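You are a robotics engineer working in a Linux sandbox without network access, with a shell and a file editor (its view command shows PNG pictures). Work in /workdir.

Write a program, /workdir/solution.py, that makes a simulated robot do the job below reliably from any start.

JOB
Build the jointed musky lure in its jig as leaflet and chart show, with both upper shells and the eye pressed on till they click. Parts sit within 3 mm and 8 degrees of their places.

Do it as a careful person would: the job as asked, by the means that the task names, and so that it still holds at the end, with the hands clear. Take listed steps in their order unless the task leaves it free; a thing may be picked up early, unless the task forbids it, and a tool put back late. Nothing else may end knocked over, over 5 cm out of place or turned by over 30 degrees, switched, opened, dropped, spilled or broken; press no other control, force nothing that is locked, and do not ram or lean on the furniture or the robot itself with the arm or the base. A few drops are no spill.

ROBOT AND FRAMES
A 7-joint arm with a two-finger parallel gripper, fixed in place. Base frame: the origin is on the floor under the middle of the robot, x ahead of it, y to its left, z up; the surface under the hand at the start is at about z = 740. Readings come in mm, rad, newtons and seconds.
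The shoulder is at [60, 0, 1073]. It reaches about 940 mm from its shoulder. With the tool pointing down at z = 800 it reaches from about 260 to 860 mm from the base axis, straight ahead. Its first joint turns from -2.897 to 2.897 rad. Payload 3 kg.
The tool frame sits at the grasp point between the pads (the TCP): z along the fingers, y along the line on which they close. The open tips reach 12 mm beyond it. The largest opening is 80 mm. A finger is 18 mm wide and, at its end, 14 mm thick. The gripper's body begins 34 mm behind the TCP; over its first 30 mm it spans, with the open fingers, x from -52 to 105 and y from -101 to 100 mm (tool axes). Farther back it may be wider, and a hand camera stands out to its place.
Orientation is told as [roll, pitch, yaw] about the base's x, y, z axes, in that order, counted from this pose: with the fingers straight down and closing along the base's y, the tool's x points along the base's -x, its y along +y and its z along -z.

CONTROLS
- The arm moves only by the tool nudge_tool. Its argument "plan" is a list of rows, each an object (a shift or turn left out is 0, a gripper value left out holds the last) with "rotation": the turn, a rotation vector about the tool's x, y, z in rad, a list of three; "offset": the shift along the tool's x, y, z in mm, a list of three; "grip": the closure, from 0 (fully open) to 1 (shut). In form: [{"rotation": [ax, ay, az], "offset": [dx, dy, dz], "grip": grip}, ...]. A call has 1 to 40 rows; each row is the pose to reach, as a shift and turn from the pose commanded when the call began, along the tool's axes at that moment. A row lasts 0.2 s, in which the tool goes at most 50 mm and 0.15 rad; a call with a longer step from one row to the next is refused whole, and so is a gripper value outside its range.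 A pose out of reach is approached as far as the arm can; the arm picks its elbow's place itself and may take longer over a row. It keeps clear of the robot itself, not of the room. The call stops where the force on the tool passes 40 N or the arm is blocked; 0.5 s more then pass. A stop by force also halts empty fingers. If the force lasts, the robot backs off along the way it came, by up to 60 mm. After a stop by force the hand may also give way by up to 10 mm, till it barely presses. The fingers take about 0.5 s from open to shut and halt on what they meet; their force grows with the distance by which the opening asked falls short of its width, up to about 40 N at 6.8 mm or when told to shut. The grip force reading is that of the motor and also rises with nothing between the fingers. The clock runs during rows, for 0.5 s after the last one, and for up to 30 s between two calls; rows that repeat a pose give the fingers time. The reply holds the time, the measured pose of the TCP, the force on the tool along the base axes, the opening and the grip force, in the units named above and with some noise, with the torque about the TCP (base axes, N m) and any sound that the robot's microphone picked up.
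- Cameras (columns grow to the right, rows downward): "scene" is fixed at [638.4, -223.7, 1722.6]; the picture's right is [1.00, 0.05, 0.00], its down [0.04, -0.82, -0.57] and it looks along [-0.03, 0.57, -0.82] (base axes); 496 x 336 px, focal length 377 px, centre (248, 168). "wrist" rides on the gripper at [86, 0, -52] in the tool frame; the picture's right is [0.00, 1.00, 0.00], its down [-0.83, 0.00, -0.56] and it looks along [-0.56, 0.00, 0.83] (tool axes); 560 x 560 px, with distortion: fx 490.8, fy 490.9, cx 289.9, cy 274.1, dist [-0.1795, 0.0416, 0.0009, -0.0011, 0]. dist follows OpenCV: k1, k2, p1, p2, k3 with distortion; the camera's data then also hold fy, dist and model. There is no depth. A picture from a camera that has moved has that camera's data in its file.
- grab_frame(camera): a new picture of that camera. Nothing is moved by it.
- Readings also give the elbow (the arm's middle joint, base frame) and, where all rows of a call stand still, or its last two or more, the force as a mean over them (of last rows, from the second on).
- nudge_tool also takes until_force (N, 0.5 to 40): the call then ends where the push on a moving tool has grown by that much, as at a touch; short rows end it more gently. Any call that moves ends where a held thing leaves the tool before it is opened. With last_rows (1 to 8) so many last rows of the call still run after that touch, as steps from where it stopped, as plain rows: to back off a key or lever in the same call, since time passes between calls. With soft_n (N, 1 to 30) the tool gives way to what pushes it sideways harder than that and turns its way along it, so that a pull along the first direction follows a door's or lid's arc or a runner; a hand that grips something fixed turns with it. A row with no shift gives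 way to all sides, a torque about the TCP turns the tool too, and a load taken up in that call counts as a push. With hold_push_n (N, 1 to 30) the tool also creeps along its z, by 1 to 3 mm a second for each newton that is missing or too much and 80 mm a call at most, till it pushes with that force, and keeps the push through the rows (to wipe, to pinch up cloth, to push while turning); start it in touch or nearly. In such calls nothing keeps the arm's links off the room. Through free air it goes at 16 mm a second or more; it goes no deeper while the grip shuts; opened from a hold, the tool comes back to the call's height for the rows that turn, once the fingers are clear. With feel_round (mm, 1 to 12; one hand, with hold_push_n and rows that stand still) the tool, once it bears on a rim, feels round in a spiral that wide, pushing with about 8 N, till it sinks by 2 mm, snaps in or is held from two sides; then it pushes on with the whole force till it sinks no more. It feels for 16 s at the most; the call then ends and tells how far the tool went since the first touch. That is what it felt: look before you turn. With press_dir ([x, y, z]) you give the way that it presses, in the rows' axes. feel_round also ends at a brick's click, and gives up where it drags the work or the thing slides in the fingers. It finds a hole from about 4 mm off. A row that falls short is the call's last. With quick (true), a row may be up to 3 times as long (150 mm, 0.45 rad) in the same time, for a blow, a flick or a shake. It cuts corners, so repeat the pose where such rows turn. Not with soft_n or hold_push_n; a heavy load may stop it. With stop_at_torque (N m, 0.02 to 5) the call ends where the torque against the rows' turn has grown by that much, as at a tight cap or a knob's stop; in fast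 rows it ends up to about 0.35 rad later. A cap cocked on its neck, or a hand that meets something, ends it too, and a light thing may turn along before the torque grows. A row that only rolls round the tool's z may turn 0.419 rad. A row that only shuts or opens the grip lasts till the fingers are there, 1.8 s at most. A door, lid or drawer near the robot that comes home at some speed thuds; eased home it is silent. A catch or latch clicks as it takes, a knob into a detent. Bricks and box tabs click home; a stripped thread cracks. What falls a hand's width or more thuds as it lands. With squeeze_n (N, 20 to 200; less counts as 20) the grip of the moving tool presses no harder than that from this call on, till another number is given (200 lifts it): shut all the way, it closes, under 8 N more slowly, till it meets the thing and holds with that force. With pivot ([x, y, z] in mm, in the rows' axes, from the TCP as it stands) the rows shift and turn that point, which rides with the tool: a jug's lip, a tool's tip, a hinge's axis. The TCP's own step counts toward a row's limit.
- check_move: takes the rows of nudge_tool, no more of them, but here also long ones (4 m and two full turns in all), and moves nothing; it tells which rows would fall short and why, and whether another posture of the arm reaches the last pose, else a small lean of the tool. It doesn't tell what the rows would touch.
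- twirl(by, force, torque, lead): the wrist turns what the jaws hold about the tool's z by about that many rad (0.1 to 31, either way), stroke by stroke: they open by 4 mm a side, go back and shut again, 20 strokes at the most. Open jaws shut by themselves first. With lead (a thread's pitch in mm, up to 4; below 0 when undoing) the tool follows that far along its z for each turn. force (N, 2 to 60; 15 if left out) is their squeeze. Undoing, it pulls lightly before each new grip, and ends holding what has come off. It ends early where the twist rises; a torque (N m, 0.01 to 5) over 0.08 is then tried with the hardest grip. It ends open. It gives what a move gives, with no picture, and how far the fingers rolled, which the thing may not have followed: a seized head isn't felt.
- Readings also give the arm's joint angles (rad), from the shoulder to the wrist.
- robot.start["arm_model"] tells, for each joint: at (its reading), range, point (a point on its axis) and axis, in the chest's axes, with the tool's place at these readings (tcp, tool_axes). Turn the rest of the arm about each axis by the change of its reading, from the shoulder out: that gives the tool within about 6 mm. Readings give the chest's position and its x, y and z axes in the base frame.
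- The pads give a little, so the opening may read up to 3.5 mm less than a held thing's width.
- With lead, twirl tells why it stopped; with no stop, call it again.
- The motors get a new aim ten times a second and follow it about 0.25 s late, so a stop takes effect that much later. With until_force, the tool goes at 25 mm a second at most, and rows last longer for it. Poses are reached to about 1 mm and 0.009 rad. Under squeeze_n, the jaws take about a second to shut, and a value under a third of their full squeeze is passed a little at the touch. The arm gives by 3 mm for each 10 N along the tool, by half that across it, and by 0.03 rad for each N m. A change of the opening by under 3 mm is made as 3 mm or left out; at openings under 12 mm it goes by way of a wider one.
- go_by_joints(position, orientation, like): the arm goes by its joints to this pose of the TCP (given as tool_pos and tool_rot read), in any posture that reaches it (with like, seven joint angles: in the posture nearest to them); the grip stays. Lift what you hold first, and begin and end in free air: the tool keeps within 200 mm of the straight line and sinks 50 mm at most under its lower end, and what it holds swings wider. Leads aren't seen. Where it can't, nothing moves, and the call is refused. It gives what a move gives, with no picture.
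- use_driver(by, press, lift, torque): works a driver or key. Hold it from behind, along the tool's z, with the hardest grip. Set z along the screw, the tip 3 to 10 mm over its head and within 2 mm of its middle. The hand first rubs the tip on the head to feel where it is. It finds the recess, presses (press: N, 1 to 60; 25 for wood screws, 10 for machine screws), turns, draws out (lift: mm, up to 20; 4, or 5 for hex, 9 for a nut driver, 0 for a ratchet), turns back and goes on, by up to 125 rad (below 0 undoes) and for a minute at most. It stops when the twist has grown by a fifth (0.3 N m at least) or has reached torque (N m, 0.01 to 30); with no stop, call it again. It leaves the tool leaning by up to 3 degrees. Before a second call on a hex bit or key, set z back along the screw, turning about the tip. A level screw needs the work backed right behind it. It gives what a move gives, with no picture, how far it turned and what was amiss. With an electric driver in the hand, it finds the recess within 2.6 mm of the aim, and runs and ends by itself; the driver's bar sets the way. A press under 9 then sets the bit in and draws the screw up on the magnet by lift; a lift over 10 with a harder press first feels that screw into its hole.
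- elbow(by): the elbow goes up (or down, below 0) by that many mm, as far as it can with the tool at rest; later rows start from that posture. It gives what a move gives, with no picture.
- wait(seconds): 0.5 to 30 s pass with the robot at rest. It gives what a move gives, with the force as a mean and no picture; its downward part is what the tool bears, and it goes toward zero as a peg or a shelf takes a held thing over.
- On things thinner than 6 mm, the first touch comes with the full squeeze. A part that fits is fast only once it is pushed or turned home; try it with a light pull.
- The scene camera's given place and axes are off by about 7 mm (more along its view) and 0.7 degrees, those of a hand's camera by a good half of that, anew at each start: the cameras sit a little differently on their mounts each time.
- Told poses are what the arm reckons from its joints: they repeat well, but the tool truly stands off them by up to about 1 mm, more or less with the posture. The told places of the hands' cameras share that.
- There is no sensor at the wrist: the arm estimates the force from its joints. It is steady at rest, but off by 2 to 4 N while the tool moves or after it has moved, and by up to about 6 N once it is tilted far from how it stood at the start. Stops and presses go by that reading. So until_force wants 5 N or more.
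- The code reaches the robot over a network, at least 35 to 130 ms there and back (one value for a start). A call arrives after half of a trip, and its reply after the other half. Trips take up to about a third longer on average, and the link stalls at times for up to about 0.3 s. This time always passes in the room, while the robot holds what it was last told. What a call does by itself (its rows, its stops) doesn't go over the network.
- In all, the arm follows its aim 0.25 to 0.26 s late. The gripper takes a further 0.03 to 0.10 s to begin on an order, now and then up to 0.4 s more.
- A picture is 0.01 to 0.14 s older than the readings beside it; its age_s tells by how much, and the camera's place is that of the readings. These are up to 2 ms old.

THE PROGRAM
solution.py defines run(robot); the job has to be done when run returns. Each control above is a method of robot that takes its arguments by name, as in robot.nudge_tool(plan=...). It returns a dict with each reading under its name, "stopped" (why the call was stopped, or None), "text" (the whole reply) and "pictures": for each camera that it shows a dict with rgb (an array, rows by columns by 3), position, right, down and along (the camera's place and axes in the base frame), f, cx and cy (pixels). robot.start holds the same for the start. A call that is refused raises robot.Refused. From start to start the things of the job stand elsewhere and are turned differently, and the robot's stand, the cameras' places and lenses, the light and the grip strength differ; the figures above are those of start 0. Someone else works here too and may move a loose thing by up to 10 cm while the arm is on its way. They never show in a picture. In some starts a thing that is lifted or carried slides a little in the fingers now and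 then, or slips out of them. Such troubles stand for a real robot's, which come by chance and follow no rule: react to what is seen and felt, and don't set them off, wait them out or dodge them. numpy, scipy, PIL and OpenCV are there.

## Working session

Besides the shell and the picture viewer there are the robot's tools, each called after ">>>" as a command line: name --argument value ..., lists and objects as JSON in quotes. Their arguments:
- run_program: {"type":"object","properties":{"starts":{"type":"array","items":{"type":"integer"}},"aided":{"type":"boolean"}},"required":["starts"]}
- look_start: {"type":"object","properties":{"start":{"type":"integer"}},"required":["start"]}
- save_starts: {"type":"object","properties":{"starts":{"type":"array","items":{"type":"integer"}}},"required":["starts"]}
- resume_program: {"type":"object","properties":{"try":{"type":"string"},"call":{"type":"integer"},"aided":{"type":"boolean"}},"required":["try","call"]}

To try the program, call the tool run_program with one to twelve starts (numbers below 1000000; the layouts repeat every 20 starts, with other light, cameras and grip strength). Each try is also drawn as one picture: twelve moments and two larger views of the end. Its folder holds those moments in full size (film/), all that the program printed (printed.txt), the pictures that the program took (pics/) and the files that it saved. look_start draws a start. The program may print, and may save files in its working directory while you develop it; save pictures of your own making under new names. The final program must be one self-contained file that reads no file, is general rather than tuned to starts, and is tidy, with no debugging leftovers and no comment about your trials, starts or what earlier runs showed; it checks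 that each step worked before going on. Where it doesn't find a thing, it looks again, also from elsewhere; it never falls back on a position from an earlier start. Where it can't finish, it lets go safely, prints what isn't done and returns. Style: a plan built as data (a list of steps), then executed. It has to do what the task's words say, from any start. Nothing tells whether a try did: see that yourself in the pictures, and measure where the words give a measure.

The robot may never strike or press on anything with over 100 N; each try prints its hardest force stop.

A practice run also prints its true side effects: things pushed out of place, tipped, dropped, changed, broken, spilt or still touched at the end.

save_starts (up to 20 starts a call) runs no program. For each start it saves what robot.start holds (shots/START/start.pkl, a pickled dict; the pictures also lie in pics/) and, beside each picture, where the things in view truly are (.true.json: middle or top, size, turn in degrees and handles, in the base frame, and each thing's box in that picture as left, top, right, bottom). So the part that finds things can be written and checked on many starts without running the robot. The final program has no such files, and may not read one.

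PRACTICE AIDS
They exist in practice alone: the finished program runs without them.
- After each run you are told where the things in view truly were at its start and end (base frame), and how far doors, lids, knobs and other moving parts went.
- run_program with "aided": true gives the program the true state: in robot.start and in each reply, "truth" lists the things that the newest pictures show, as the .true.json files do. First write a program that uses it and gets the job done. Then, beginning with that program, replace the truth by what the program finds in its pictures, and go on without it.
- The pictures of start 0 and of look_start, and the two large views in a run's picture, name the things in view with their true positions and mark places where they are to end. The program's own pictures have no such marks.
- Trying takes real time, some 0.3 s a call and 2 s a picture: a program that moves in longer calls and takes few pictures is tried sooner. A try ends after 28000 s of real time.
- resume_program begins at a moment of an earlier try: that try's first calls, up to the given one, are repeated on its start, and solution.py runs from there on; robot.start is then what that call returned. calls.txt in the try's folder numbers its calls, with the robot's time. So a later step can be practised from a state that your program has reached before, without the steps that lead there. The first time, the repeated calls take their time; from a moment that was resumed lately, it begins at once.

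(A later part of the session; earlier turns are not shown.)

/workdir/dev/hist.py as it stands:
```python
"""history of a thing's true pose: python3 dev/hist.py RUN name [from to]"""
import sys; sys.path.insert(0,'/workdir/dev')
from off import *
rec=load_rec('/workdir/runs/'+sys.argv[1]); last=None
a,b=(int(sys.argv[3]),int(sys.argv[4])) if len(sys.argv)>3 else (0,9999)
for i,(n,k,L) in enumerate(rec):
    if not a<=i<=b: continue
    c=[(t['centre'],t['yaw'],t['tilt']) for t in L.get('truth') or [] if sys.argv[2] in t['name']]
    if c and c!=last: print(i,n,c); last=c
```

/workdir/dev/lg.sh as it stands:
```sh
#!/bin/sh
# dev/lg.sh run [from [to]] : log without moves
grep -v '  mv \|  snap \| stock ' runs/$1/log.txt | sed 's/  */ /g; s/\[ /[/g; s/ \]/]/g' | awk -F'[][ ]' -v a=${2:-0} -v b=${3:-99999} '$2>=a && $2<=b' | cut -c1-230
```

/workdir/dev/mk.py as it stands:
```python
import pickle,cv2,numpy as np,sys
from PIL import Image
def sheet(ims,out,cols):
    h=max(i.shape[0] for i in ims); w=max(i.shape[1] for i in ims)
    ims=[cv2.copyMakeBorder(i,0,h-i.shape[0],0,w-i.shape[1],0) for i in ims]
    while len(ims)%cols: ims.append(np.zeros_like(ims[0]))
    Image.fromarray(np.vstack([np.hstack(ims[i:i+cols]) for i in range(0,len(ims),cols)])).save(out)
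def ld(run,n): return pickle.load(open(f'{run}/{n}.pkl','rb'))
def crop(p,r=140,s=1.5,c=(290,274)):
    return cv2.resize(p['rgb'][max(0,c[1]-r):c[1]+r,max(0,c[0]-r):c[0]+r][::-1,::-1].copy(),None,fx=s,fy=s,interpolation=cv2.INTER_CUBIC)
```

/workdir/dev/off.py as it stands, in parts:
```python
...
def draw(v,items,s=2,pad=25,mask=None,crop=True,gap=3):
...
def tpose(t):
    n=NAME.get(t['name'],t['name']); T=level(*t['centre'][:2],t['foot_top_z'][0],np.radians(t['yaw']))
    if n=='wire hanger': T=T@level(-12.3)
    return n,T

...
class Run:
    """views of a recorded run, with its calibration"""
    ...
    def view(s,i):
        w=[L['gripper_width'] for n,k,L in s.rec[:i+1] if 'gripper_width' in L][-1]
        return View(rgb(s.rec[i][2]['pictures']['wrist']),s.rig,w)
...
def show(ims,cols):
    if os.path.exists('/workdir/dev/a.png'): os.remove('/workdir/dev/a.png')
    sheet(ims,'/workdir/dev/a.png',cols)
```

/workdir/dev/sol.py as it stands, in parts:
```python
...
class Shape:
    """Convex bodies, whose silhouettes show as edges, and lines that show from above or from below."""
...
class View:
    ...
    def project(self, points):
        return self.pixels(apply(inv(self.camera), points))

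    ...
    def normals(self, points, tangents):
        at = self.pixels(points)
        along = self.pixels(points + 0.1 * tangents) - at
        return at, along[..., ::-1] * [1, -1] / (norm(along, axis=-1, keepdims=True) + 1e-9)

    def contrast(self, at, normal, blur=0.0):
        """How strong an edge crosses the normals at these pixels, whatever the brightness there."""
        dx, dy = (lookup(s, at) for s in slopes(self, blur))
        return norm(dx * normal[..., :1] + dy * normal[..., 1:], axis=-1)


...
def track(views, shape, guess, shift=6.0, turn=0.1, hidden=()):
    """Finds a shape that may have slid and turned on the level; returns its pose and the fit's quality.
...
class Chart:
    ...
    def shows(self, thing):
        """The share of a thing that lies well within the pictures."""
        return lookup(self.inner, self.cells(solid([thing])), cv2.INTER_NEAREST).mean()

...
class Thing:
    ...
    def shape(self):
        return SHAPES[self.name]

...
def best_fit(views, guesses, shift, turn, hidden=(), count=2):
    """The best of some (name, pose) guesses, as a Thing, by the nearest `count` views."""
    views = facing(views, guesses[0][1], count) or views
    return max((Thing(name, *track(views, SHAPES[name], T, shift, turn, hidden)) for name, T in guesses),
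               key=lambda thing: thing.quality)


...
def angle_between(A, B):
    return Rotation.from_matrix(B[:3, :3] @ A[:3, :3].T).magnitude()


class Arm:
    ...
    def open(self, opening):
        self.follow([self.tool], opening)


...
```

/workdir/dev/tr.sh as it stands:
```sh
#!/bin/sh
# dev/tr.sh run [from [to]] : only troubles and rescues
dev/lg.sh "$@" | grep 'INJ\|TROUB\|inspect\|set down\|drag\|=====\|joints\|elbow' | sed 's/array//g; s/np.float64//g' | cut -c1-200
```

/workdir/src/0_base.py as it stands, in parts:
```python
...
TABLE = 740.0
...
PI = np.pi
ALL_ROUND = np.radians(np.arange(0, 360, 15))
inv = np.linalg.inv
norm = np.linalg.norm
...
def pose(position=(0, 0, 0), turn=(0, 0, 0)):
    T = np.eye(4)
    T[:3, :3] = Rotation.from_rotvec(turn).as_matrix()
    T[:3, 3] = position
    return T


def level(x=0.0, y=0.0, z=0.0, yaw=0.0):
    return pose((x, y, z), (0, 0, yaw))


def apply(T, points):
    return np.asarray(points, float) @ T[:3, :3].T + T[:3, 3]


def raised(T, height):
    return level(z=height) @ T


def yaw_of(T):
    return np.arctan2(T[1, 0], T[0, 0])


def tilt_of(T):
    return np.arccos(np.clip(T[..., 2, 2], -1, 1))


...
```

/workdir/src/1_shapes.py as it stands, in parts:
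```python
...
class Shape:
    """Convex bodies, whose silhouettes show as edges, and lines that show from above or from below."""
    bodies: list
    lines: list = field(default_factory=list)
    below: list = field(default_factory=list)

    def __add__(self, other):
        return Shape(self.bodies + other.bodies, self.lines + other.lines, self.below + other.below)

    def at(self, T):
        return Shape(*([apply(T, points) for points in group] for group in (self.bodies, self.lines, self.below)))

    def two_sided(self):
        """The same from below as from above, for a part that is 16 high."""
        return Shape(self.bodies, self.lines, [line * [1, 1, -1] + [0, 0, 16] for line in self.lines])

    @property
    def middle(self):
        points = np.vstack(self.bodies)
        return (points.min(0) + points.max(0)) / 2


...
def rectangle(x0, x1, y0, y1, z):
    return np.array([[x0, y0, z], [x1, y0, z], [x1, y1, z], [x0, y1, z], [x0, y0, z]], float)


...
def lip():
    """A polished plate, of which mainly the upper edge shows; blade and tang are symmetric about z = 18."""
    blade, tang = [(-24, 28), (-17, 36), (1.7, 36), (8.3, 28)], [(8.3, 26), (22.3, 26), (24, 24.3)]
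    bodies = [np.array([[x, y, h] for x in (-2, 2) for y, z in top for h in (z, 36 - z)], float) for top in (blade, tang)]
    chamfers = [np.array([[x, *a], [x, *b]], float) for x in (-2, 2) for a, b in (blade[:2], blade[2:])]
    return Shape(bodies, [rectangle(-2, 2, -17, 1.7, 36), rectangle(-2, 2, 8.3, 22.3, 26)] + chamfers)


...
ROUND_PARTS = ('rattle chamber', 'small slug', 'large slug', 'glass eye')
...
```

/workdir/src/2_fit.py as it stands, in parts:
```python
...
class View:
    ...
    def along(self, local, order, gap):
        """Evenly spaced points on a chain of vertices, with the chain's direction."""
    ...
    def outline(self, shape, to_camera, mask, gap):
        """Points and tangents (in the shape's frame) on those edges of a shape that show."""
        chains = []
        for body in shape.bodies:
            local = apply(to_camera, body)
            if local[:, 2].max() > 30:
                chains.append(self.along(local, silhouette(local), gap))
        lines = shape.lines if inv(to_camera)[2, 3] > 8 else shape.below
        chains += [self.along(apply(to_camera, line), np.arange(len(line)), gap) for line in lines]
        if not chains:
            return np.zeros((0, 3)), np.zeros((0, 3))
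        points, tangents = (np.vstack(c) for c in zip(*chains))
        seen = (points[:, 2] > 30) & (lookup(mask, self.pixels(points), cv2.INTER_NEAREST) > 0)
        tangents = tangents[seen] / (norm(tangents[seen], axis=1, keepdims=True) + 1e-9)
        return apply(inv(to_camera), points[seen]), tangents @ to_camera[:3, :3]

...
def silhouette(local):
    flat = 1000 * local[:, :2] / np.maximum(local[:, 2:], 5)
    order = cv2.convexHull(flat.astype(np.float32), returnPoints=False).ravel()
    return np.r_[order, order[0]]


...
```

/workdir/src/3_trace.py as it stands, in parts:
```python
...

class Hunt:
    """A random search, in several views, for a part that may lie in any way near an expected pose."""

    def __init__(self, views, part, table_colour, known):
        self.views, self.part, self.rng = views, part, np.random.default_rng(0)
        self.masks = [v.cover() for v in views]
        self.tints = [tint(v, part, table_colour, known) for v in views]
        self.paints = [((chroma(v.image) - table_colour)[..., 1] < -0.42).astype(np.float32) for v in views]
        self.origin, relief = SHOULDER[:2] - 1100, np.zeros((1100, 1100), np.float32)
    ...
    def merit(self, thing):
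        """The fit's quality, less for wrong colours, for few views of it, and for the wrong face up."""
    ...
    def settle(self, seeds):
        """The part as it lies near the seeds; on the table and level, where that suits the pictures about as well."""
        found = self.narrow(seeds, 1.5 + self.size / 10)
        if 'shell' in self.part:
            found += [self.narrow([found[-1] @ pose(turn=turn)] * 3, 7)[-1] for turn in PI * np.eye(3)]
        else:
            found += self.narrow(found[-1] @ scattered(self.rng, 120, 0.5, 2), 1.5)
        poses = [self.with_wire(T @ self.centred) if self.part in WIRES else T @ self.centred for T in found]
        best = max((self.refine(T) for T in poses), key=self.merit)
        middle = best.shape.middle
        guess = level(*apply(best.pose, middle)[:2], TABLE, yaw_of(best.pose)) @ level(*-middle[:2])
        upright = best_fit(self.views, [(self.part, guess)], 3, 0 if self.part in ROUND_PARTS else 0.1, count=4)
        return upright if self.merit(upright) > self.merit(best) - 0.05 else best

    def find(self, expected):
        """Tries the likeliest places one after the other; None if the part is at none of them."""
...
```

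```bash
cd /workdir; dev/tr.sh 016_start5 | tail -40; python3 dev/hist.py 016_start5 'diving lip' | tail -20; cat dev/t31.py; cat dev/drops.py | head -40
```

```text
[351 672s] ===== wire hanger
[365 694s] ===== wire hanger
[379 718s] ===== diving lip
[389 730s] INJECTED slip diving lip [537.17 419.02 823.24]
[391 734s] TROUBLE the part has slipped from the fingers
[402 751s] inspect diving lip diving lip [577.33 443.84 740.] 0 4 -> (([570.44, 490.71, 741.76]), 0.65, 63, True, '| true [-1.1 0.6] dz 10.0 dyaw 180 tilt 116')
[402 751s] drag diving lip (([575.83, 478.22, 765.25]), ([-25. , 43.3, 0.]))
[405 768s] TROUBLE there was no room to take the diving lip
[416 787s] inspect diving lip diving lip [550.44 525.35 741.76] 0 4 -> (([570.45, 491.4 , 741.26]), 0.64, 63, True, '| true [-1.1 1.3] dz 9.5 dyaw 179 tilt 115')
[416 787s] drag diving lip (([575.83, 478.93, 764.8]), ([-25. , 43.3, 0.]))
[419 806s] TROUBLE there was no room to take the diving lip
[430 825s] inspect diving lip diving lip [550.45 526.04 741.26] 0 4 -> (([570.21, 492.48, 741.62]), 0.63, 64, True, '| true [-1.4 1.2] dz 9.6 dyaw 179 tilt 115')
[430 825s] drag diving lip (([575.57, 479.88, 764.9]), ([-25. , 43.3, 0.]))
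[433 844s] TROUBLE there was no room to take the diving lip
[444 862s] inspect diving lip diving lip [550.21 527.12 741.62] 0 4 -> (([570.36, 493.31, 741.66]), 0.58, 64, True, '| true [-1.3 0.8] dz 9.4 dyaw 180 tilt 114')
[444 862s] drag diving lip (([575.61, 480.5 , 764.62]), ([-25. , 43.3, 0.]))
[447 881s] TROUBLE there was no room to take the diving lip
[458 900s] inspect diving lip diving lip [550.36 527.95 741.66] 0 4 -> (([570.26, 493.62, 741.34]), 0.6, 65, True, '| true [-1.4 1.1] dz 9.1 dyaw 179 tilt 114')
[458 900s] drag diving lip (([575.47, 480.81, 764.31]), ([-25. , 43.3, 0.]))
[461 919s] TROUBLE there was no room to take the diving lip
[472 937s] inspect diving lip diving lip [550.26 528.27 741.34] 0 4 -> (([570.18, 494.22, 741.46]), 0.6, 65, True, '| true [-0.6 0.5] dz 9.1 dyaw 179 tilt 114')
[472 937s] drag diving lip (([577.3 , 477.72, 763.49]), ([-25. , 43.3, 0.]))
[475 956s] TROUBLE there was no room to take the diving lip
[486 975s] inspect diving lip diving lip [550.18 528.86 741.46] 0 4 -> (([595.11, 472.21, 741.62]), 0.54, 89, True, '| true [-0.8 0.8] dz 2.1 dyaw 64 tilt 90')
[486 975s] drag diving lip (([576.81, 479.23, 756.05]), ([-25. , 43.3, 0.]))
[489 992s] TROUBLE there was no room to take the diving lip
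[500 1011s] inspect diving lip diving lip [575.11 506.85 741.62] 0 4 -> (([575.16, 505.41, 742.13]), 0.44, 80, True, '| true [-1.5 0.8] dz 5.2 dyaw 102 tilt 90')
[506 1052s] TROUBLE the part has slipped from the fingers
[517 1070s] inspect diving lip diving lip [575.59 503.89 740.] 0 4 -> (([581.46, 500.31, 741.6]), 0.49, 79, True, '| true [-1.1 0.8] dz 4.9 dyaw 95 tilt 90')
[519 1107s] TROUBLE the diving lip is not where it was
[530 1126s] inspect diving lip diving lip [581.46 500.31 741.6] 0 4 -> (([556.9 , 524.59, 742.59]), 0.46, 80, True, '| true [-0.4 0.2] dz 5.6 dyaw 92 tilt 90')
[532 1160s] TROUBLE the diving lip is not where it was
[543 1179s] inspect diving lip diving lip [556.9 524.59 742.59] 0 4 -> (([556.97, 524.6 , 741.19]), 0.47, 81, True, '| true [-0.5 0.] dz 4.2 dyaw 58 tilt 90')
[549 1218s] set down 13.51 [382.01 314.34] [0. 80. 88.84] 785.58
[554 1228s] elbow [107. 277. 1239.9] [107.0, 277.0, 1239.9] [1.443, 0.782, -0.138, 2.011, -0.939, 1.518, -0.351]
[564 1247s] inspect diving lip diving lip [382.01 314.34 740.] 0 4 -> (([386.02, 312.06, 740.39]), 0.45, 81, True, '| true [-0.6 0.4] dz 3.2 dyaw 57 tilt 90')
[570 1287s] set down 13.93 [420.94 268.75] [0. 80. 91.81] 785.58
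[575 1297s] elbow [-9.1 297. 1188.9] [112.9, 274.0, 1242.0] [1.461, 0.778, -0.279, 2.066, -0.909, 1.417, -0.372]
[585 1317s] inspect diving lip diving lip [420.94 268.75 740.] 0 4 -> (([444.33, 236.59, 743.01]), 0.47, 83, True, '| true [-0.7 0.4] dz 5.1 dyaw 120 tilt 90')
[587 1356s] TROUBLE the diving lip is not where it was
433 nudge_tool [([584.0, 482.0, 749.0], 137.0, 114)]
460 nudge_tool [([584.0, 482.0, 749.0], 135.0, 114)]
461 nudge_tool [([583.0, 483.0, 749.0], 137.0, 114)]
474 nudge_tool [([583.0, 484.0, 750.0], 148.0, 113)]
475 nudge_tool [([583.0, 484.0, 742.0], -118.0, 90)]
488 nudge_tool [([584.0, 485.0, 742.0], -163.0, 90)]
489 nudge_tool [([564.0, 517.0, 742.0], -174.0, 90)]
490 nudge_tool [([564.0, 517.0, 742.0], -118.0, 90)]
505 nudge_tool [([564.0, 516.0, 742.0], -179.0, 90)]
506 nudge_tool [([570.0, 512.0, 742.0], -118.0, 90)]
548 nudge_tool [([571.0, 512.0, 742.0], 49.0, 90)]
549 nudge_tool [([571.0, 512.0, 762.0], 37.0, 90)]
550 nudge_tool [([385.0, 312.0, 795.0], 134.0, 170)]
551 nudge_tool [([384.0, 313.0, 773.0], 134.0, 170)]
552 nudge_tool [([398.0, 298.0, 742.0], -122.0, 90)]
569 nudge_tool [([398.0, 298.0, 742.0], 15.0, 90)]
570 nudge_tool [([398.0, 298.0, 762.0], 48.0, 90)]
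571 nudge_tool [([422.0, 267.0, 796.0], 129.0, 170)]
572 nudge_tool [([422.0, 267.0, 773.0], 129.0, 170)]
573 nudge_tool [([435.0, 251.0, 742.0], -130.0, 90)]
import sys; sys.path.insert(0,'/workdir/dev')
from drops import *
C=pickle.load(open('/workdir/dev/hunted.pkl','rb')); ims=[]
for n,(run,R,part,guess,idx,known,ts) in enumerate(drops()):
    if str(n) in sys.argv[1:]:
        for i in idx[1:3]: ims.append(cv2.resize(draw(R.view(i),[(SHAPES[part],C[n][0])],s=2,pad=90),(330,330)))
show(ims,4)
import sys; sys.path.insert(0,'/workdir/dev')
from off import *
EXTRA={('015_start7',2),('015_start7',3),('015_start7',7)}
def drops(runs=('015_start1','015_start4','015_start7','015_start8')):
    for run in runs:
        R=Run(run); f=open(R.dir+'/drops.pkl','rb'); earlier=[]
        while True:
            try: part,guess,a,b,known=pickle.load(f)
            except EOFError: break
            idx=[i for i in range(a+1,b+1) if R.rec[i][0]=='grab_frame']
            ts={}
            for i in idx:
                for t in R.rec[i][2].get('truth') or []:
                    ts[(tpose(t)[0],tuple(np.round(np.array(t['centre'])/8)))]=t
            known=[Thing(*k) for k in known]
            for t in ts.values():
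                n,T=tpose(t)
                if n in HOLDS and not t['tilt'] and n!='diving lip' and norm(T[:2,3]-guess[:2,3])>0 and not any(k.name==n and apart(k.pose,T)<30 for k in known) and (n!=part or (run,len(earlier)) in EXTRA): known.append(Thing(n,T))
            earlier.append(1)
            yield run,R,part,guess,idx,known,list(ts.values())
if __name__=='__main__':
    ims=[]
    for run,R,part,guess,idx,known,ts in drops():
        if part==sys.argv[1]:
            for i in idx[1:]: ims.append(rgb(R.rec[i][2]['pictures']['wrist'])['rgb'][::-1,::-1][60:500,60:500].copy())
    show(ims,4)
```

```bash
cd /workdir; cat > dev/hunts.py <<'E'
import sys; sys.path.insert(0,'/workdir/dev')
from off import *
def hunts(run):
    R=Run(run)
    if not os.path.exists(R.dir+'/hunts.pkl'): return
    f=open(R.dir+'/hunts.pkl','rb')
    while True:
        try: part,guess,n,last,known=pickle.load(f)
        except EOFError: break
        idx=[i for i in range(last+1) if R.rec[i][0]=='grab_frame'][-n:] if n else []
        ts={}
        for i in idx:
            for t in R.rec[i][2].get('truth') or []:
                if tpose(t)[0]==part: ts[tuple(np.round(np.array(t['centre'])/8))]=t
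        yield R,part,guess,idx,[Thing(*k) for k in known],list(ts.values())
def crop(v,point,half=70,size=330):
    p=v.project([point])[0]; im=np.clip(v.image*1.25,0,255).astype(np.uint8)
    return cv2.resize(cv2.getRectSubPix(im,(2*half,2*half),tuple(map(float,p))),(size,size),interpolation=cv2.INTER_CUBIC)[::-1,::-1].copy()
if __name__=='__main__':
    ims=[]
    for R,part,guess,idx,known,ts in hunts(sys.argv[1]):
        if idx and str(idx[-1]) in sys.argv[2:]:
            t=min(ts,key=lambda t:norm(np.array(t['centre'][:2])-guess[:2,3])); print(t)
            ims+=[crop(R.view(i),t['centre'],int(os.environ.get('HALF',80))) for i in idx]
        elif len(sys.argv)==2: print(part,idx,[(t['centre'],t['tilt']) for t in ts])
    if ims: show(ims,4)
E
python3 dev/hunts.py 016_start5 500 564 585
```

```text
{'name': 'diving lip', 'centre': [564.0, 517.0, 742.0], 'size': [4.0, 48.0, 36.0], 'yaw': -118.0, 'tilt': 90, 'foot_top_z': [740.0, 744.0]}
{'name': 'diving lip', 'centre': [398.0, 298.0, 742.0], 'size': [4.0, 48.0, 36.0], 'yaw': -122.0, 'tilt': 90, 'foot_top_z': [740.0, 744.0]}
{'name': 'diving lip', 'centre': [435.0, 251.0, 742.0], 'size': [4.0, 48.0, 36.0], 'yaw': -130.0, 'tilt': 90, 'foot_top_z': [740.0, 744.0]}
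```

View /workdir/dev/a.png

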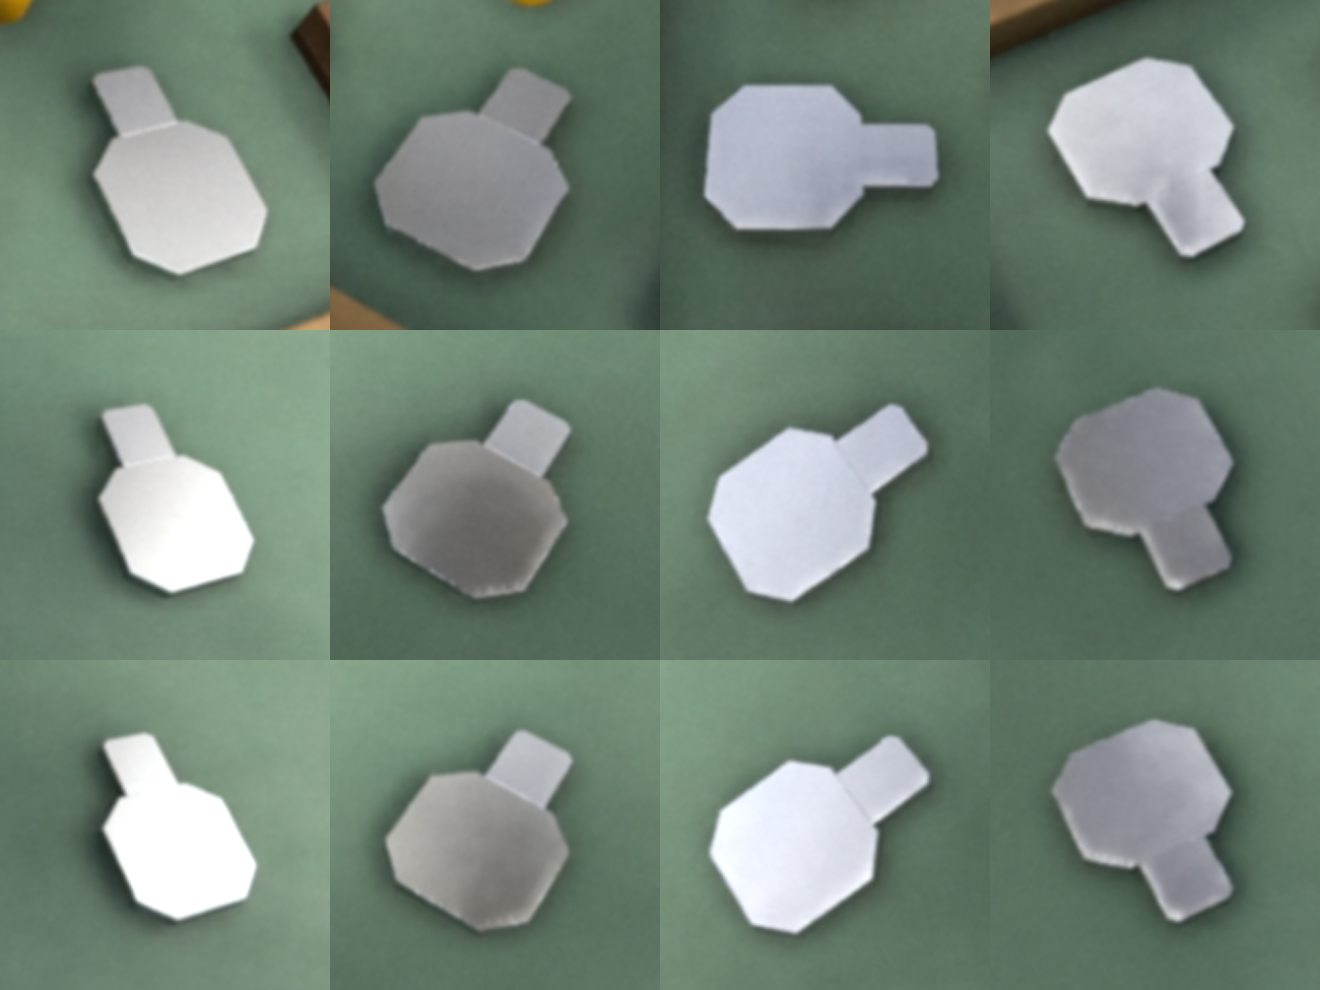

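```bash
cd /workdir; cat > dev/t40.py <<'E'
from hunts import *
data=[]
for R,part,guess,idx,known,ts in hunts('016_start5'):
    if idx and idx[-1] in (500,517,530,543,564,585):
        t=min(ts,key=lambda t:norm(np.array(t['centre'][:2])-guess[:2,3])); data.append(([R.view(i) for i in idx],t))
def face(p,x=2):
    y0,a,y1,b,y2,c,h,w,y3=p
    top=[(y0,a),(y1,h),(y2,h),(b,c),(b,w),(y3,w)]
    ring=[(y,18+z) for y,z in top]+[(y,18-z) for y,z in top[::-1]]
    return np.array([[x,y,z] for y,z in ring+ring[:1]],float)
def flat(x,y,yaw): return level(x,y,742,yaw)@pose(turn=(0,-PI/2,0))@pose((0,0,-18))
p0=np.array([-24,10,-17,8.3,1.7,10,18,8,24.])
def sh(p): return Shape([],[face(p)],[face(p)])
Ts=[]
for V,t in data:
    c=[track(V,sh(p0),flat(*t['centre'][:2],y),3,0.3) for y in ALL_ROUND[::2]]
    T,q=max(c,key=lambda c:c[1]); Ts.append(T); print(q,apply(T,[0,0,18]),t['centre'])
def score(p,Ts):
    return np.mean([ [np.mean(v.contrast(*v.normals(apply(inv(v.camera)@T,P),D@(inv(v.camera)@T)[:3,:3].T))/ (0.03+v.contrast(*v.normals(apply(inv(v.camera)@T,P),D@(inv(v.camera)@T)[:3,:3].T)))) for v in V] for (V,t),T in zip(data,Ts) for P,D in [pts(p)]])
def pts(p):
    f=face(p); s=np.linspace(.15,.85,8)[:,None,None]; d=np.diff(f,axis=0)
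    return (f[:-1]+s*d).reshape(-1,3), np.tile(d/(norm(d,axis=1,keepdims=True)+1e-9),(8,1))
from scipy.optimize import minimize
p=p0
for k in range(3):
    p=minimize(lambda p:-score(p,Ts),p,method='Powell',bounds=[(a-2.5,a+2.5) for a in p0],options=dict(xtol=.03,maxiter=3)).x; print(p,score(p,Ts))
    r=[track(V,sh(p),T,1,0.02) for (V,t),T in zip(data,Ts)]; Ts=[a for a,b in r]; print([round(b,2) for a,b in r])
ims=[cv2.resize(draw(v,[(sh(p),T)],s=3,pad=12),(330,330)) for (V,t),T in list(zip(data,Ts))[::3] for v in V]
show(ims,4)
E
cd dev; python3 t40.py
```

```text
0.6797280710917811 [562.92 517.41 742.  ] [564.0, 517.0, 742.0]
0.7486334821374475 [569.24 512.22 742.  ] [570.0, 512.0, 742.0]
0.684688551547707 [569.26 512.29 742.  ] [570.0, 512.0, 742.0]
0.738486144195794 [569.27 512.32 742.  ] [570.0, 512.0, 742.0]
0.7078998707813096 [397.38 298.48 742.  ] [398.0, 298.0, 742.0]
0.6905947720827214 [434.88 251.1  742.  ] [435.0, 251.0, 742.0]
[-23.84  10.25 -16.9    8.3    1.71   9.96  17.65   7.68  23.73] 0.7986200546784183
[0.83, 0.92, 0.87, 0.91, 0.85, 0.86]
[-23.82  10.21 -16.94   8.3    1.73   9.96  17.65   7.68  23.75] 0.7987042024692631
[0.83, 0.92, 0.87, 0.92, 0.86, 0.86]
[-23.81  10.2  -16.93   8.32   1.74   9.97  17.65   7.69  23.76] 0.7986924485941014
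[0.83, 0.92, 0.87, 0.91, 0.86, 0.86]
```

View /workdir/dev/a.png

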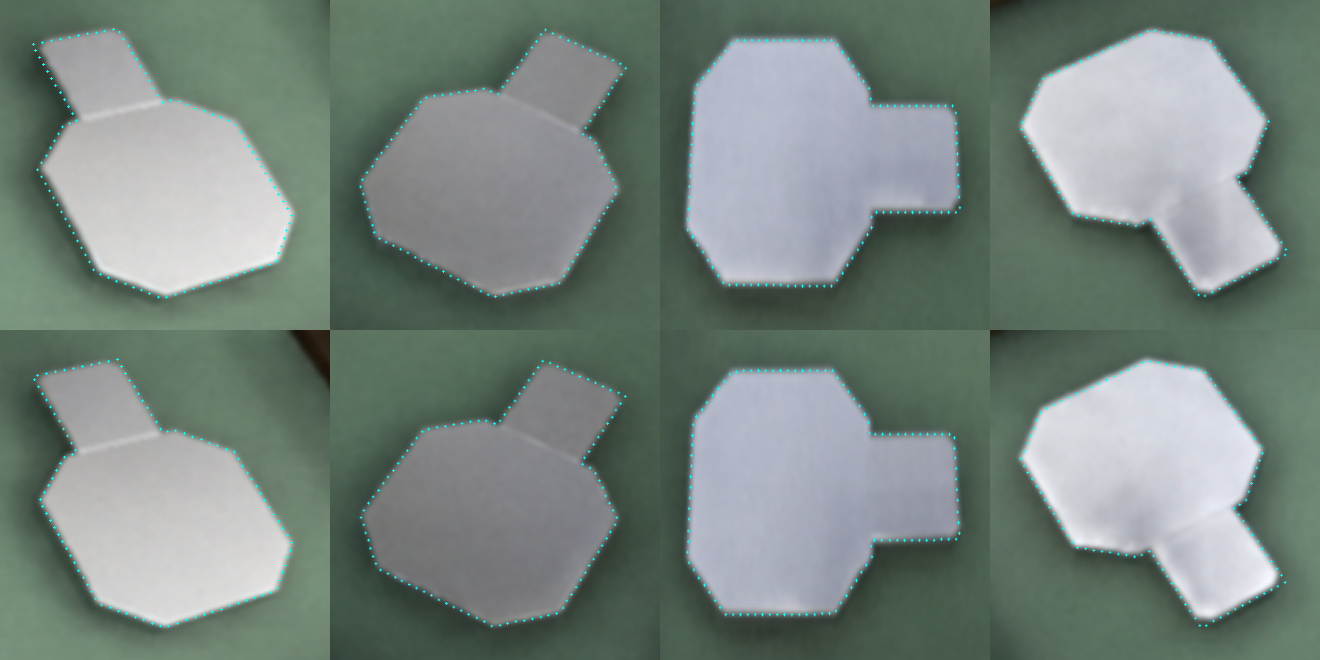

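```bash
cd /workdir; cp -r src dev/src_016; python3 - <<'E'
import re
def sub(f,a,b,n=1):
    s=open(f).read(); assert s.count(a)>=1,(f,a); open(f,'w').write(s.replace(a,b,n))
sub('src/1_shapes.py','''    """Convex bodies, whose silhouettes show as edges, and lines that show from above or from below."""
    bodies: list
    lines: list = field(default_factory=list)
    below: list = field(default_factory=list)
''','''    """Convex bodies, whose silhouettes show as edges, and lines that show from above or from below.

    A plate also has the outlines of its faces at +x and -x; from broadside only the nearer one shows.
    """
    bodies: list
    lines: list = field(default_factory=list)
    below: list = field(default_factory=list)
    faces: list = field(default_factory=list)
''')
sub('src/1_shapes.py','''for group in (self.bodies, self.lines, self.below)))''','''for group in vars(self).values()))''')
sub('src/1_shapes.py','''    return Shape(bodies, [rectangle(-2, 2, -17, 1.7, 36), rectangle(-2, 2, 8.3, 22.3, 26)] + chamfers)''',
'''    half = [(-23.8, 10.2), (-17, 17.7), (1.7, 17.7), (8.3, 10), (8.3, 7.7), (23.8, 7.7)]
    face = [(y, 18 + z) for y, z in half] + [(y, 18 - z) for y, z in half[::-1]]
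    faces = [np.array([[x, *corner] for corner in face + face[:1]]) for x in (2, -2)]
    return Shape(bodies, [rectangle(-2, 2, -17, 1.7, 36), rectangle(-2, 2, 8.3, 22.3, 26)] + chamfers, faces=faces)''')
sub('src/2_fit.py','''        chains = []
        for body in shape.bodies:
            local = apply(to_camera, body)
            if local[:, 2].max() > 30:
                chains.append(self.along(local, silhouette(local), gap))
        lines = shape.lines if inv(to_camera)[2, 3] > 8 else shape.below
''','''        eye = inv(to_camera)[:3, 3]
        bodies, lines = shape.bodies, shape.lines if eye[2] > 8 else shape.below
        if shape.faces and abs(eye[0]) > 0.68 * norm(eye):
            bodies, lines = [], [shape.faces[int(eye[0] < 0)]]
        bodies = [apply(to_camera, body) for body in bodies]
        chains = [self.along(body, silhouette(body), gap) for body in bodies if body[:, 2].max() > 30]
''')
sub('src/3_trace.py','''        middle = best.shape.middle
        guess = level(*apply(best.pose, middle)[:2], TABLE, yaw_of(best.pose)) @ level(*-middle[:2])
        upright = best_fit(self.views, [(self.part, guess)], 3, 0 if self.part in ROUND_PARTS else 0.1, count=4)
        return upright if self.merit(upright) > self.merit(best) - 0.05 else best
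''','''        for up in ([0, 0, 1], nearest_rest(best)):
            guess = laid(best, up)
            resting = best_fit(self.views, [(self.part, guess)], 3, 0.1 * (self.part not in ROUND_PARTS or up[2] == 0), count=4)
            close = angle_between(guess, best.pose) < 0.07 and norm(apply(guess - best.pose, best.shape.middle)) < 2
            if close or self.merit(resting) > self.merit(best) - 0.05:
                return resting
        return best
''')
sub('src/3_trace.py','''on the table and level, where''','''squarely on the table, where''')
sub('src/3_trace.py','''class Hunt:''','''def nearest_rest(thing):
    """The axis that points up when a part rests on the end or side that is nearest to the table."""
    x, y, z = thing.pose[2, :3]
    if abs(z) > 0.7 or 'shell' in thing.name:
        return np.array([0, 0, np.sign(z)])
    side = np.array([x, y * (thing.name != 'diving lip'), 0])
    return side / (norm(side) + 1e-9)


def laid(thing, up):
    """The pose of a part that is turned about its middle till its axis `up` points up, and put on the table."""
    T = thing.pose.copy()
    T[:3, :3] = Rotation.align_vectors([[0, 0, 1]], [T[:3, :3] @ up])[0].as_matrix() @ T[:3, :3]
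    T[:3, 3] += apply(thing.pose - T, thing.shape.middle)
    return raised(T, TABLE - apply(T, np.vstack(thing.shape.bodies))[:, 2].min())


class Hunt:''')
E
python3 -c "import scipy; print(scipy.__version__)"
cat > dev/t41.py <<'E'
from hunts import *
import warnings
sel=sys.argv[2:]
for run in sys.argv[1].split(','):
  for R,part,guess,idx,known,ts in hunts(run):
    if len(idx)<2 or sel and part.split()[-1] not in sel and str(idx[-1]) not in sel: continue
    t0=time.time(); H=Hunt([R.view(i) for i in idx],part,R.colour,known); th=H.find(guess)
    b=max(H.tried,key=H.merit); m=apply(b.pose,[12.3,0,8] if part=='wire hanger' else b.shape.middle)
    t=min(ts,key=lambda t:norm(m[:2]-t['centre'][:2])) if ts else None
    print(run[4:],idx[-1],part,'OK  ' if th else 'NONE',f'q {b.quality:.2f} m {H.merit(b):.2f} tilt {np.degrees(tilt_of(b.pose)):.0f} fallen {int(b.fallen)}',t and ((m-t['centre']).round(1),t['tilt']),f'{time.time()-t0:.0f}s',flush=True)
E
cd dev; (python3 t41.py 016_start5,016_start0 > /tmp/a.txt 2>&1 &  python3 t41.py 016_start1,016_start2 > /tmp/b.txt 2>&1; wait); cat /tmp/a.txt /tmp/b.txt | sed 's/array//'
```

```text
1.16.1
start5 43 lower tail shell OK   q 0.79 m 0.79 tilt 0 fallen 0 (([-1.2,  0.7,  0. ]), 0) 12s
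start5 64 lower tail shell OK   q 0.80 m 0.80 tilt 31 fallen 1 (([-1.6,  1. , -0. ]), 31) 11s
start5 84 lower tail shell OK   q 0.72 m 0.72 tilt 0 fallen 0 (([-1.1,  1.1,  0. ]), 0) 11s
start5 104 lower tail shell OK   q 0.78 m 0.78 tilt 0 fallen 0 (([-0.9,  0.2,  0. ]), 0) 11s
start5 124 lower tail shell OK   q 0.73 m 0.73 tilt 0 fallen 0 (([-1.5,  0.5,  0. ]), 0) 11s
start5 144 lower tail shell OK   q 0.80 m 0.80 tilt 0 fallen 0 (([-1.3,  0.8,  0. ]), 0) 11s
start5 193 joint link OK   q 0.64 m 0.64 tilt 0 fallen 0 (([-1.2,  0.2,  0. ]), 0) 6s
start5 242 small slug OK   q 0.53 m 0.53 tilt 90 fallen 1 (([-1.4,  1.2, -0.5]), 90) 22s
start5 262 small slug OK   q 0.75 m 0.75 tilt 0 fallen 0 (([-0.3,  0.7,  0. ]), 180) 6s
start5 317 wire hanger OK   q 0.55 m 0.55 tilt 0 fallen 0 (([-1.6,  1.1,  0. ]), 0) 23s
start5 337 wire hanger OK   q 0.65 m 0.65 tilt 0 fallen 0 (([-2.1,  0.6,  0. ]), 0) 6s
start5 402 diving lip OK   q 0.73 m 0.78 tilt 63 fallen 1 (([-1. ,  0.5,  0.2]), 116) 7s
start5 416 diving lip OK   q 0.93 m 0.98 tilt 65 fallen 1 (([-0.9,  1.1,  0.7]), 115) 6s
start5 430 diving lip OK   q 0.93 m 0.98 tilt 66 fallen 1 (([-1.1,  1. ,  0.9]), 115) 7s
start5 444 diving lip OK   q 0.89 m 0.94 tilt 66 fallen 1 (([-1.1,  0.6,  0.6]), 114) 7s
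start5 458 diving lip OK   q 0.93 m 0.98 tilt 66 fallen 1 (([-1.2,  0.9,  0.3]), 114) 7s
start5 472 diving lip OK   q 0.92 m 0.97 tilt 67 fallen 1 (([-0.4,  0.3,  0.3]), 114) 7s
start5 486 diving lip OK   q 0.82 m 0.87 tilt 90 fallen 1 (([-1.,  1.,  0.]), 90) 6s
start5 500 diving lip OK   q 0.82 m 0.87 tilt 90 fallen 1 (([-1.2,  0.5,  0. ]), 90) 6s
start5 517 diving lip OK   q 0.91 m 0.96 tilt 90 fallen 1 (([-0.8,  0.1,  0. ]), 90) 11s
start5 530 diving lip OK   q 0.86 m 0.91 tilt 90 fallen 1 (([-0.7,  0.2,  0. ]), 90) 6s
start5 543 diving lip OK   q 0.91 m 0.96 tilt 90 fallen 1 (([-0.7,  0.3,  0. ]), 90) 6s
start5 564 diving lip OK   q 0.85 m 0.90 tilt 90 fallen 1 (([-0.7,  0.5,  0. ]), 90) 6s
start5 585 diving lip OK   q 0.85 m 0.90 tilt 90 fallen 1 (([-0.1,  0. ,  0. ]), 90) 6s
start0 44 lower tail shell OK   q 0.80 m 0.80 tilt 15 fallen 1 (([-1. ,  1.5, -0. ]), 16) 10s
start0 64 lower tail shell OK   q 0.76 m 0.76 tilt 0 fallen 0 (([-0.8,  1.3,  0. ]), 0) 10s
start0 85 lower tail shell OK   q 0.71 m 0.71 tilt 0 fallen 0 (([-0.5,  1.4,  0. ]), 0) 10s
start0 106 lower tail shell OK   q 0.77 m 0.77 tilt 8 fallen 1 (([-0.3,  1.6,  0.9]), 8) 11s
start0 126 lower tail shell OK   q 0.71 m 0.71 tilt 0 fallen 0 (([-0.3,  1.3,  0. ]), 0) 10s
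start0 146 lower tail shell OK   q 0.68 m 0.68 tilt 0 fallen 0 (([-1. ,  1.4,  0. ]), 0) 10s
start0 166 lower tail shell OK   q 0.72 m 0.72 tilt 0 fallen 0 (([-1. ,  0.7,  0. ]), 0) 10s
start0 186 lower tail shell OK   q 0.65 m 0.65 tilt 0 fallen 0 (([-0.9,  0.8,  0. ]), 0) 11s
start0 206 lower tail shell OK   q 0.69 m 0.69 tilt 0 fallen 0 (([-0.1,  1. ,  0. ]), 0) 11s
start0 226 lower tail shell OK   q 0.67 m 0.67 tilt 0 fallen 0 (([-1. ,  1.5,  0. ]), 0) 10s
start0 246 lower tail shell OK   q 0.66 m 0.66 tilt 0 fallen 0 (([-0.3,  1.2,  0. ]), 0) 10s
start0 266 lower tail shell OK   q 0.70 m 0.70 tilt 0 fallen 0 (([-0.7,  1.1,  0. ]), 0) 11s
start0 286 lower tail shell OK   q 0.72 m 0.72 tilt 0 fallen 0 (([-0.4,  1.6,  0. ]), 0) 10s
start0 336 joint link OK   q 0.64 m 0.64 tilt 0 fallen 0 (([-0.9,  0.7,  0. ]), 0) 6s
start0 371 rattle chamber OK   q 0.65 m 0.65 tilt 0 fallen 0 (([-0.3,  1. ,  0. ]), 0) 6s
start0 391 rattle chamber OK   q 0.66 m 0.66 tilt 0 fallen 0 (([-0.3,  0.6,  0. ]), 0) 6s
start0 411 rattle chamber OK   q 0.62 m 0.62 tilt 0 fallen 0 (([-0.5,  0.8,  0. ]), 0) 6s
start0 431 rattle chamber OK   q 0.62 m 0.62 tilt 0 fallen 0 (([-1. ,  0.6,  0. ]), 0) 6s
start0 449 rattle chamber OK   q 0.57 m 0.57 tilt 0 fallen 0 (([-0.5,  0.6,  0. ]), 0) 6s
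start0 469 rattle chamber OK   q 0.74 m 0.74 tilt 0 fallen 0 (([-0.8,  0.6,  0. ]), 0) 6s
start0 505 small slug OK   q 0.61 m 0.61 tilt 43 fallen 1 (([-0.7,  1.1,  0.2]), 43) 6s
start0 526 small slug OK   q 0.65 m 0.65 tilt 0 fallen 0 (([-0.3,  1. ,  0. ]), 0) 6s
start0 547 small slug OK   q 0.54 m 0.54 tilt 0 fallen 0 (([-1.1,  1.1,  0. ]), 0) 25s
start0 567 small slug OK   q 0.61 m 0.61 tilt 0 fallen 0 (([-0.9,  1.1,  0. ]), 0) 6s
start0 584 small slug OK   q 0.55 m 0.55 tilt 0 fallen 0 (([-0.7,  1. ,  0. ]), 0) 6s
start0 604 small slug OK   q 0.62 m 0.62 tilt 0 fallen 0 (([-1. ,  1.4,  0. ]), 0) 6s
start0 624 small slug OK   q 0.59 m 0.59 tilt 0 fallen 0 (([-0.5,  1. ,  0. ]), 0) 8s
start0 641 small slug OK   q 0.55 m 0.55 tilt 90 fallen 1 (([-1. ,  0.8, -0.6]), 90) 22s
start0 661 small slug OK   q 0.61 m 0.61 tilt 0 fallen 0 (([-0.6,  1.1,  0. ]), 0) 6s
start0 681 small slug OK   q 0.61 m 0.61 tilt 0 fallen 0 (([-1.1,  1.1,  0. ]), 0) 6s
start0 701 small slug OK   q 0.62 m 0.62 tilt 0 fallen 0 (([-1. ,  1.2,  0. ]), 0) 6s
start0 721 small slug OK   q 0.54 m 0.54 tilt 0 fallen 0 (([-0.7,  1.6,  0. ]), 0) 20s
start0 741 small slug OK   q 0.55 m 0.55 tilt 0 fallen 0 (([-0.3,  0.9,  0. ]), 0) 6s
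start1 61 lower head shell OK   q 0.78 m 0.78 tilt 0 fallen 0 (([ 0.9, -0.1,  0. ]), 0) 15s
start1 111 rattle chamber OK   q 0.75 m 0.75 tilt 0 fallen 0 (([ 0.8, -0.6,  0. ]), 0) 6s
start1 131 rattle chamber OK   q 0.71 m 0.71 tilt 0 fallen 0 (([0.5, 0.1, 0. ]), 0) 6s
start1 152 rattle chamber OK   q 0.77 m 0.77 tilt 0 fallen 0 (([ 0.2, -0.5,  0. ]), 0) 6s
start1 172 rattle chamber OK   q 0.79 m 0.79 tilt 0 fallen 0 (([1.2, 0.4, 0. ]), 0) 6s
start1 192 rattle chamber OK   q 0.76 m 0.76 tilt 0 fallen 0 (([ 0.3, -0.3,  0. ]), 0) 6s
start1 212 rattle chamber OK   q 0.78 m 0.78 tilt 0 fallen 0 (([0.9, 0. , 0. ]), 0) 6s
start1 261 large slug OK   q 0.79 m 0.79 tilt 0 fallen 0 (([ 0.6, -0.6,  0. ]), 0) 7s
start1 310 wire hanger OK   q 0.52 m 0.52 tilt 90 fallen 1 (([0.5, 0.3, 0.1]), 90) 27s
start1 330 wire hanger OK   q 0.63 m 0.63 tilt 15 fallen 1 (([ 0.6, -0.1,  0.1]), 16) 6s
start1 350 wire hanger OK   q 0.60 m 0.60 tilt 0 fallen 0 (([0.2, 0.3, 0. ]), 0) 6s
start1 415 diving lip OK   q 0.68 m 0.72 tilt 1 fallen 1 (([ 0.6, -0.4, -0.6]), 0) 8s
start1 435 diving lip OK   q 0.64 m 0.69 tilt 0 fallen 0 (([ 0.4, -0.4,  0. ]), 0) 7s
start1 515 glass eye OK   q 0.93 m 0.93 tilt 0 fallen 1 (([ 1.1, -0.5,  0.3]), 0) 4s
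start1 535 glass eye OK   q 0.93 m 0.93 tilt 0 fallen 0 (([ 1.2, -0.4,  0.3]), 0) 4s
start1 556 glass eye OK   q 0.72 m 0.72 tilt 175 fallen 1 (([ 0.5, -0.2,  1.2]), 180) 5s
start1 576 glass eye OK   q 0.69 m 0.69 tilt 173 fallen 1 (([0.4, 0.1, 1.3]), 180) 5s
start1 596 glass eye OK   q 0.74 m 0.74 tilt 173 fallen 1 (([ 0.5, -0.4,  0.9]), 180) 5s
start1 617 glass eye OK   q 0.74 m 0.74 tilt 174 fallen 1 (([ 1. , -0.1,  1.1]), 180) 5s
start1 638 glass eye OK   q 0.75 m 0.75 tilt 174 fallen 1 (([0.6, 0.2, 0.9]), 180) 5s
start1 659 glass eye OK   q 0.73 m 0.73 tilt 174 fallen 1 (([0.3, 0. , 1. ]), 180) 5s
start1 679 glass eye NONE q 0.40 m 0.40 tilt 142 fallen 1 (([93.8, 85.1, 19.2]), 141) 17s
start1 692 glass eye NONE q 0.45 m 0.45 tilt 104 fallen 1 (([ 61.5, 100.1,  27.5]), 141) 19s
start1 705 glass eye NONE q 0.66 m 0.41 tilt 38 fallen 1 (([1.6, 1.2, 2.3]), 141) 18s
start1 763 glass eye NONE q 0.43 m 0.43 tilt 135 fallen 1 (([61.1, 96.5, 29.8]), 141) 17s
start1 776 glass eye NONE q 0.64 m 0.39 tilt 39 fallen 1 (([1.9, 1.1, 2.4]), 141) 17s
start2 41 lower tail shell OK   q 0.83 m 0.83 tilt 0 fallen 0 (([ 1.4, -1.4,  0. ]), 0) 11s
start2 78 lower head shell OK   q 0.81 m 0.81 tilt 0 fallen 0 (([-0.3, -1.2,  0. ]), 0) 16s
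start2 91 lower head shell OK   q 0.83 m 0.83 tilt 0 fallen 0 (([-0.4, -1.6,  0. ]), 0) 14s
start2 126 joint link OK   q 0.68 m 0.68 tilt 30 fallen 1 (([ 1.2, -1.8,  0.1]), 29) 6s
start2 146 joint link OK   q 0.69 m 0.69 tilt 0 fallen 0 (([ 0.2, -0.7,  0. ]), 0) 6s
start2 210 large slug OK   q 0.78 m 0.78 tilt 0 fallen 1 None 7s
start2 230 large slug OK   q 0.79 m 0.79 tilt 0 fallen 0 None 7s
start2 293 wire hanger OK   q 0.52 m 0.52 tilt 90 fallen 1 (([ 0.7, -0.4, -0.6]), 90) 26s
start2 313 wire hanger OK   q 0.56 m 0.56 tilt 90 fallen 1 (([ 1.1, -0.9, -0.6]), 90) 6s
start2 333 wire hanger OK   q 0.56 m 0.56 tilt 90 fallen 1 (([ 1.6, -1. , -0.5]), 90) 5s
start2 351 wire hanger OK   q 0.58 m 0.58 tilt 90 fallen 1 (([ 1.5, -0.7, -0.5]), 90) 6s
start2 369 wire hanger OK   q 0.56 m 0.56 tilt 90 fallen 1 (([ 0.7, -1.4, -0.5]), 90) 5s
start2 389 wire hanger OK   q 0.54 m 0.54 tilt 90 fallen 1 (([ 0.7, -0.8, -0.7]), 90) 21s
start2 409 wire hanger OK   q 0.53 m 0.53 tilt 90 fallen 1 (([ 0.8, -1. , -0.6]), 90) 22s
start2 429 wire hanger OK   q 0.56 m 0.56 tilt 90 fallen 1 (([ 1.4, -1.2, -0.5]), 90) 6s
start2 449 wire hanger OK   q 0.67 m 0.67 tilt 15 fallen 1 (([ 0.9, -0.9,  0.1]), 16) 6s
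start2 469 wire hanger OK   q 0.62 m 0.62 tilt 0 fallen 0 (([ 1. , -0.9,  0. ]), 0) 6s
start2 520 diving lip OK   q 0.74 m 0.53 tilt 64 fallen 1 (([ 62.3, 144.1,   0.5]), 154) 29s
start2 540 diving lip OK   q 0.65 m 0.70 tilt 0 fallen 0 (([ 0.7, -1.5,  0. ]), 180) 15s
```

```bash
cd /workdir/dev; cat > t42.py <<'E'
from hunts import *
ims=[]
for run,last in [a.split(':') for a in sys.argv[1:]]:
  for R,part,guess,idx,known,ts in hunts(run):
    if idx and idx[-1]==int(last):
        V=[R.view(i) for i in idx]; H=Hunt(V,part,R.colour,known); H.find(guess)
        t=min(ts,key=lambda t:norm(np.array(t['centre'][:2])-guess[:2,3])); print(t,guess[:3,3])
        for b in H.tried: print('  ',apply(b.pose,b.shape.middle).round(1),round(np.degrees(tilt_of(b.pose))),round(b.quality,2),round(H.merit(b),2),getattr(b,'painted',None))
        b=max(H.tried,key=H.merit)
        ims+=[crop(v,t['centre'],30 if 'eye' in part else 90) for v in V]
        if norm(apply(b.pose,b.shape.middle)-t['centre'])>10: ims+=[cv2.resize(draw(v,[(b.shape,b.pose)],s=2,pad=40),(330,330)) for v in V]
show(ims,4)
E
python3 t42.py 016_start1:705 016_start1:576 016_start2:520
```

```text
{'name': 'glass eye', 'centre': [464.0, 281.0, 746.0], 'size': [15.0, 15.0, 11.0], 'yaw': -1.0, 'tilt': 141, 'foot_top_z': [736.0, 757.0]} [467.34 283.35 740.  ]
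   [465.6 282.2 748.3] 38 0.66 0.41 0.9938965
   [515.5 395.1 769.5] 54 0.5 0.05 0.5
   [523.8 380.2 773.6] 44 0.43 0.18 0.75
   [558.9 367.5 772.8] 129 0.35 0.35 1.0
   [537.1 383.  766. ] 133 0.38 0.38 0.75
{'name': 'glass eye', 'centre': [431.0, 286.0, 745.0], 'size': [15.0, 15.0, 11.0], 'yaw': -177.0, 'tilt': 180, 'foot_top_z': [740.0, 751.0]} [432.54 286.95 740.  ]
   [431.4 286.1 746.3] 173 0.69 0.69 1.0
{'name': 'diving lip', 'centre': [622.0, 439.0, 757.0], 'size': [4.0, 48.0, 36.0], 'yaw': -52.0, 'tilt': 154, 'foot_top_z': [730.0, 783.0]} [573.36 395.88 740.  ]
   [621.  438.7 757.1] 28 0.41 0.46 None
   [715.3 525.1 770.9] 86 0.37 0.18 None
   [621.3 435.7 758. ] 0 0.29 0.34 None
   [684.3 583.1 757.5] 64 0.74 0.53 None
   [520.7 411.1 775.1] 72 0.27 0.22 None
```

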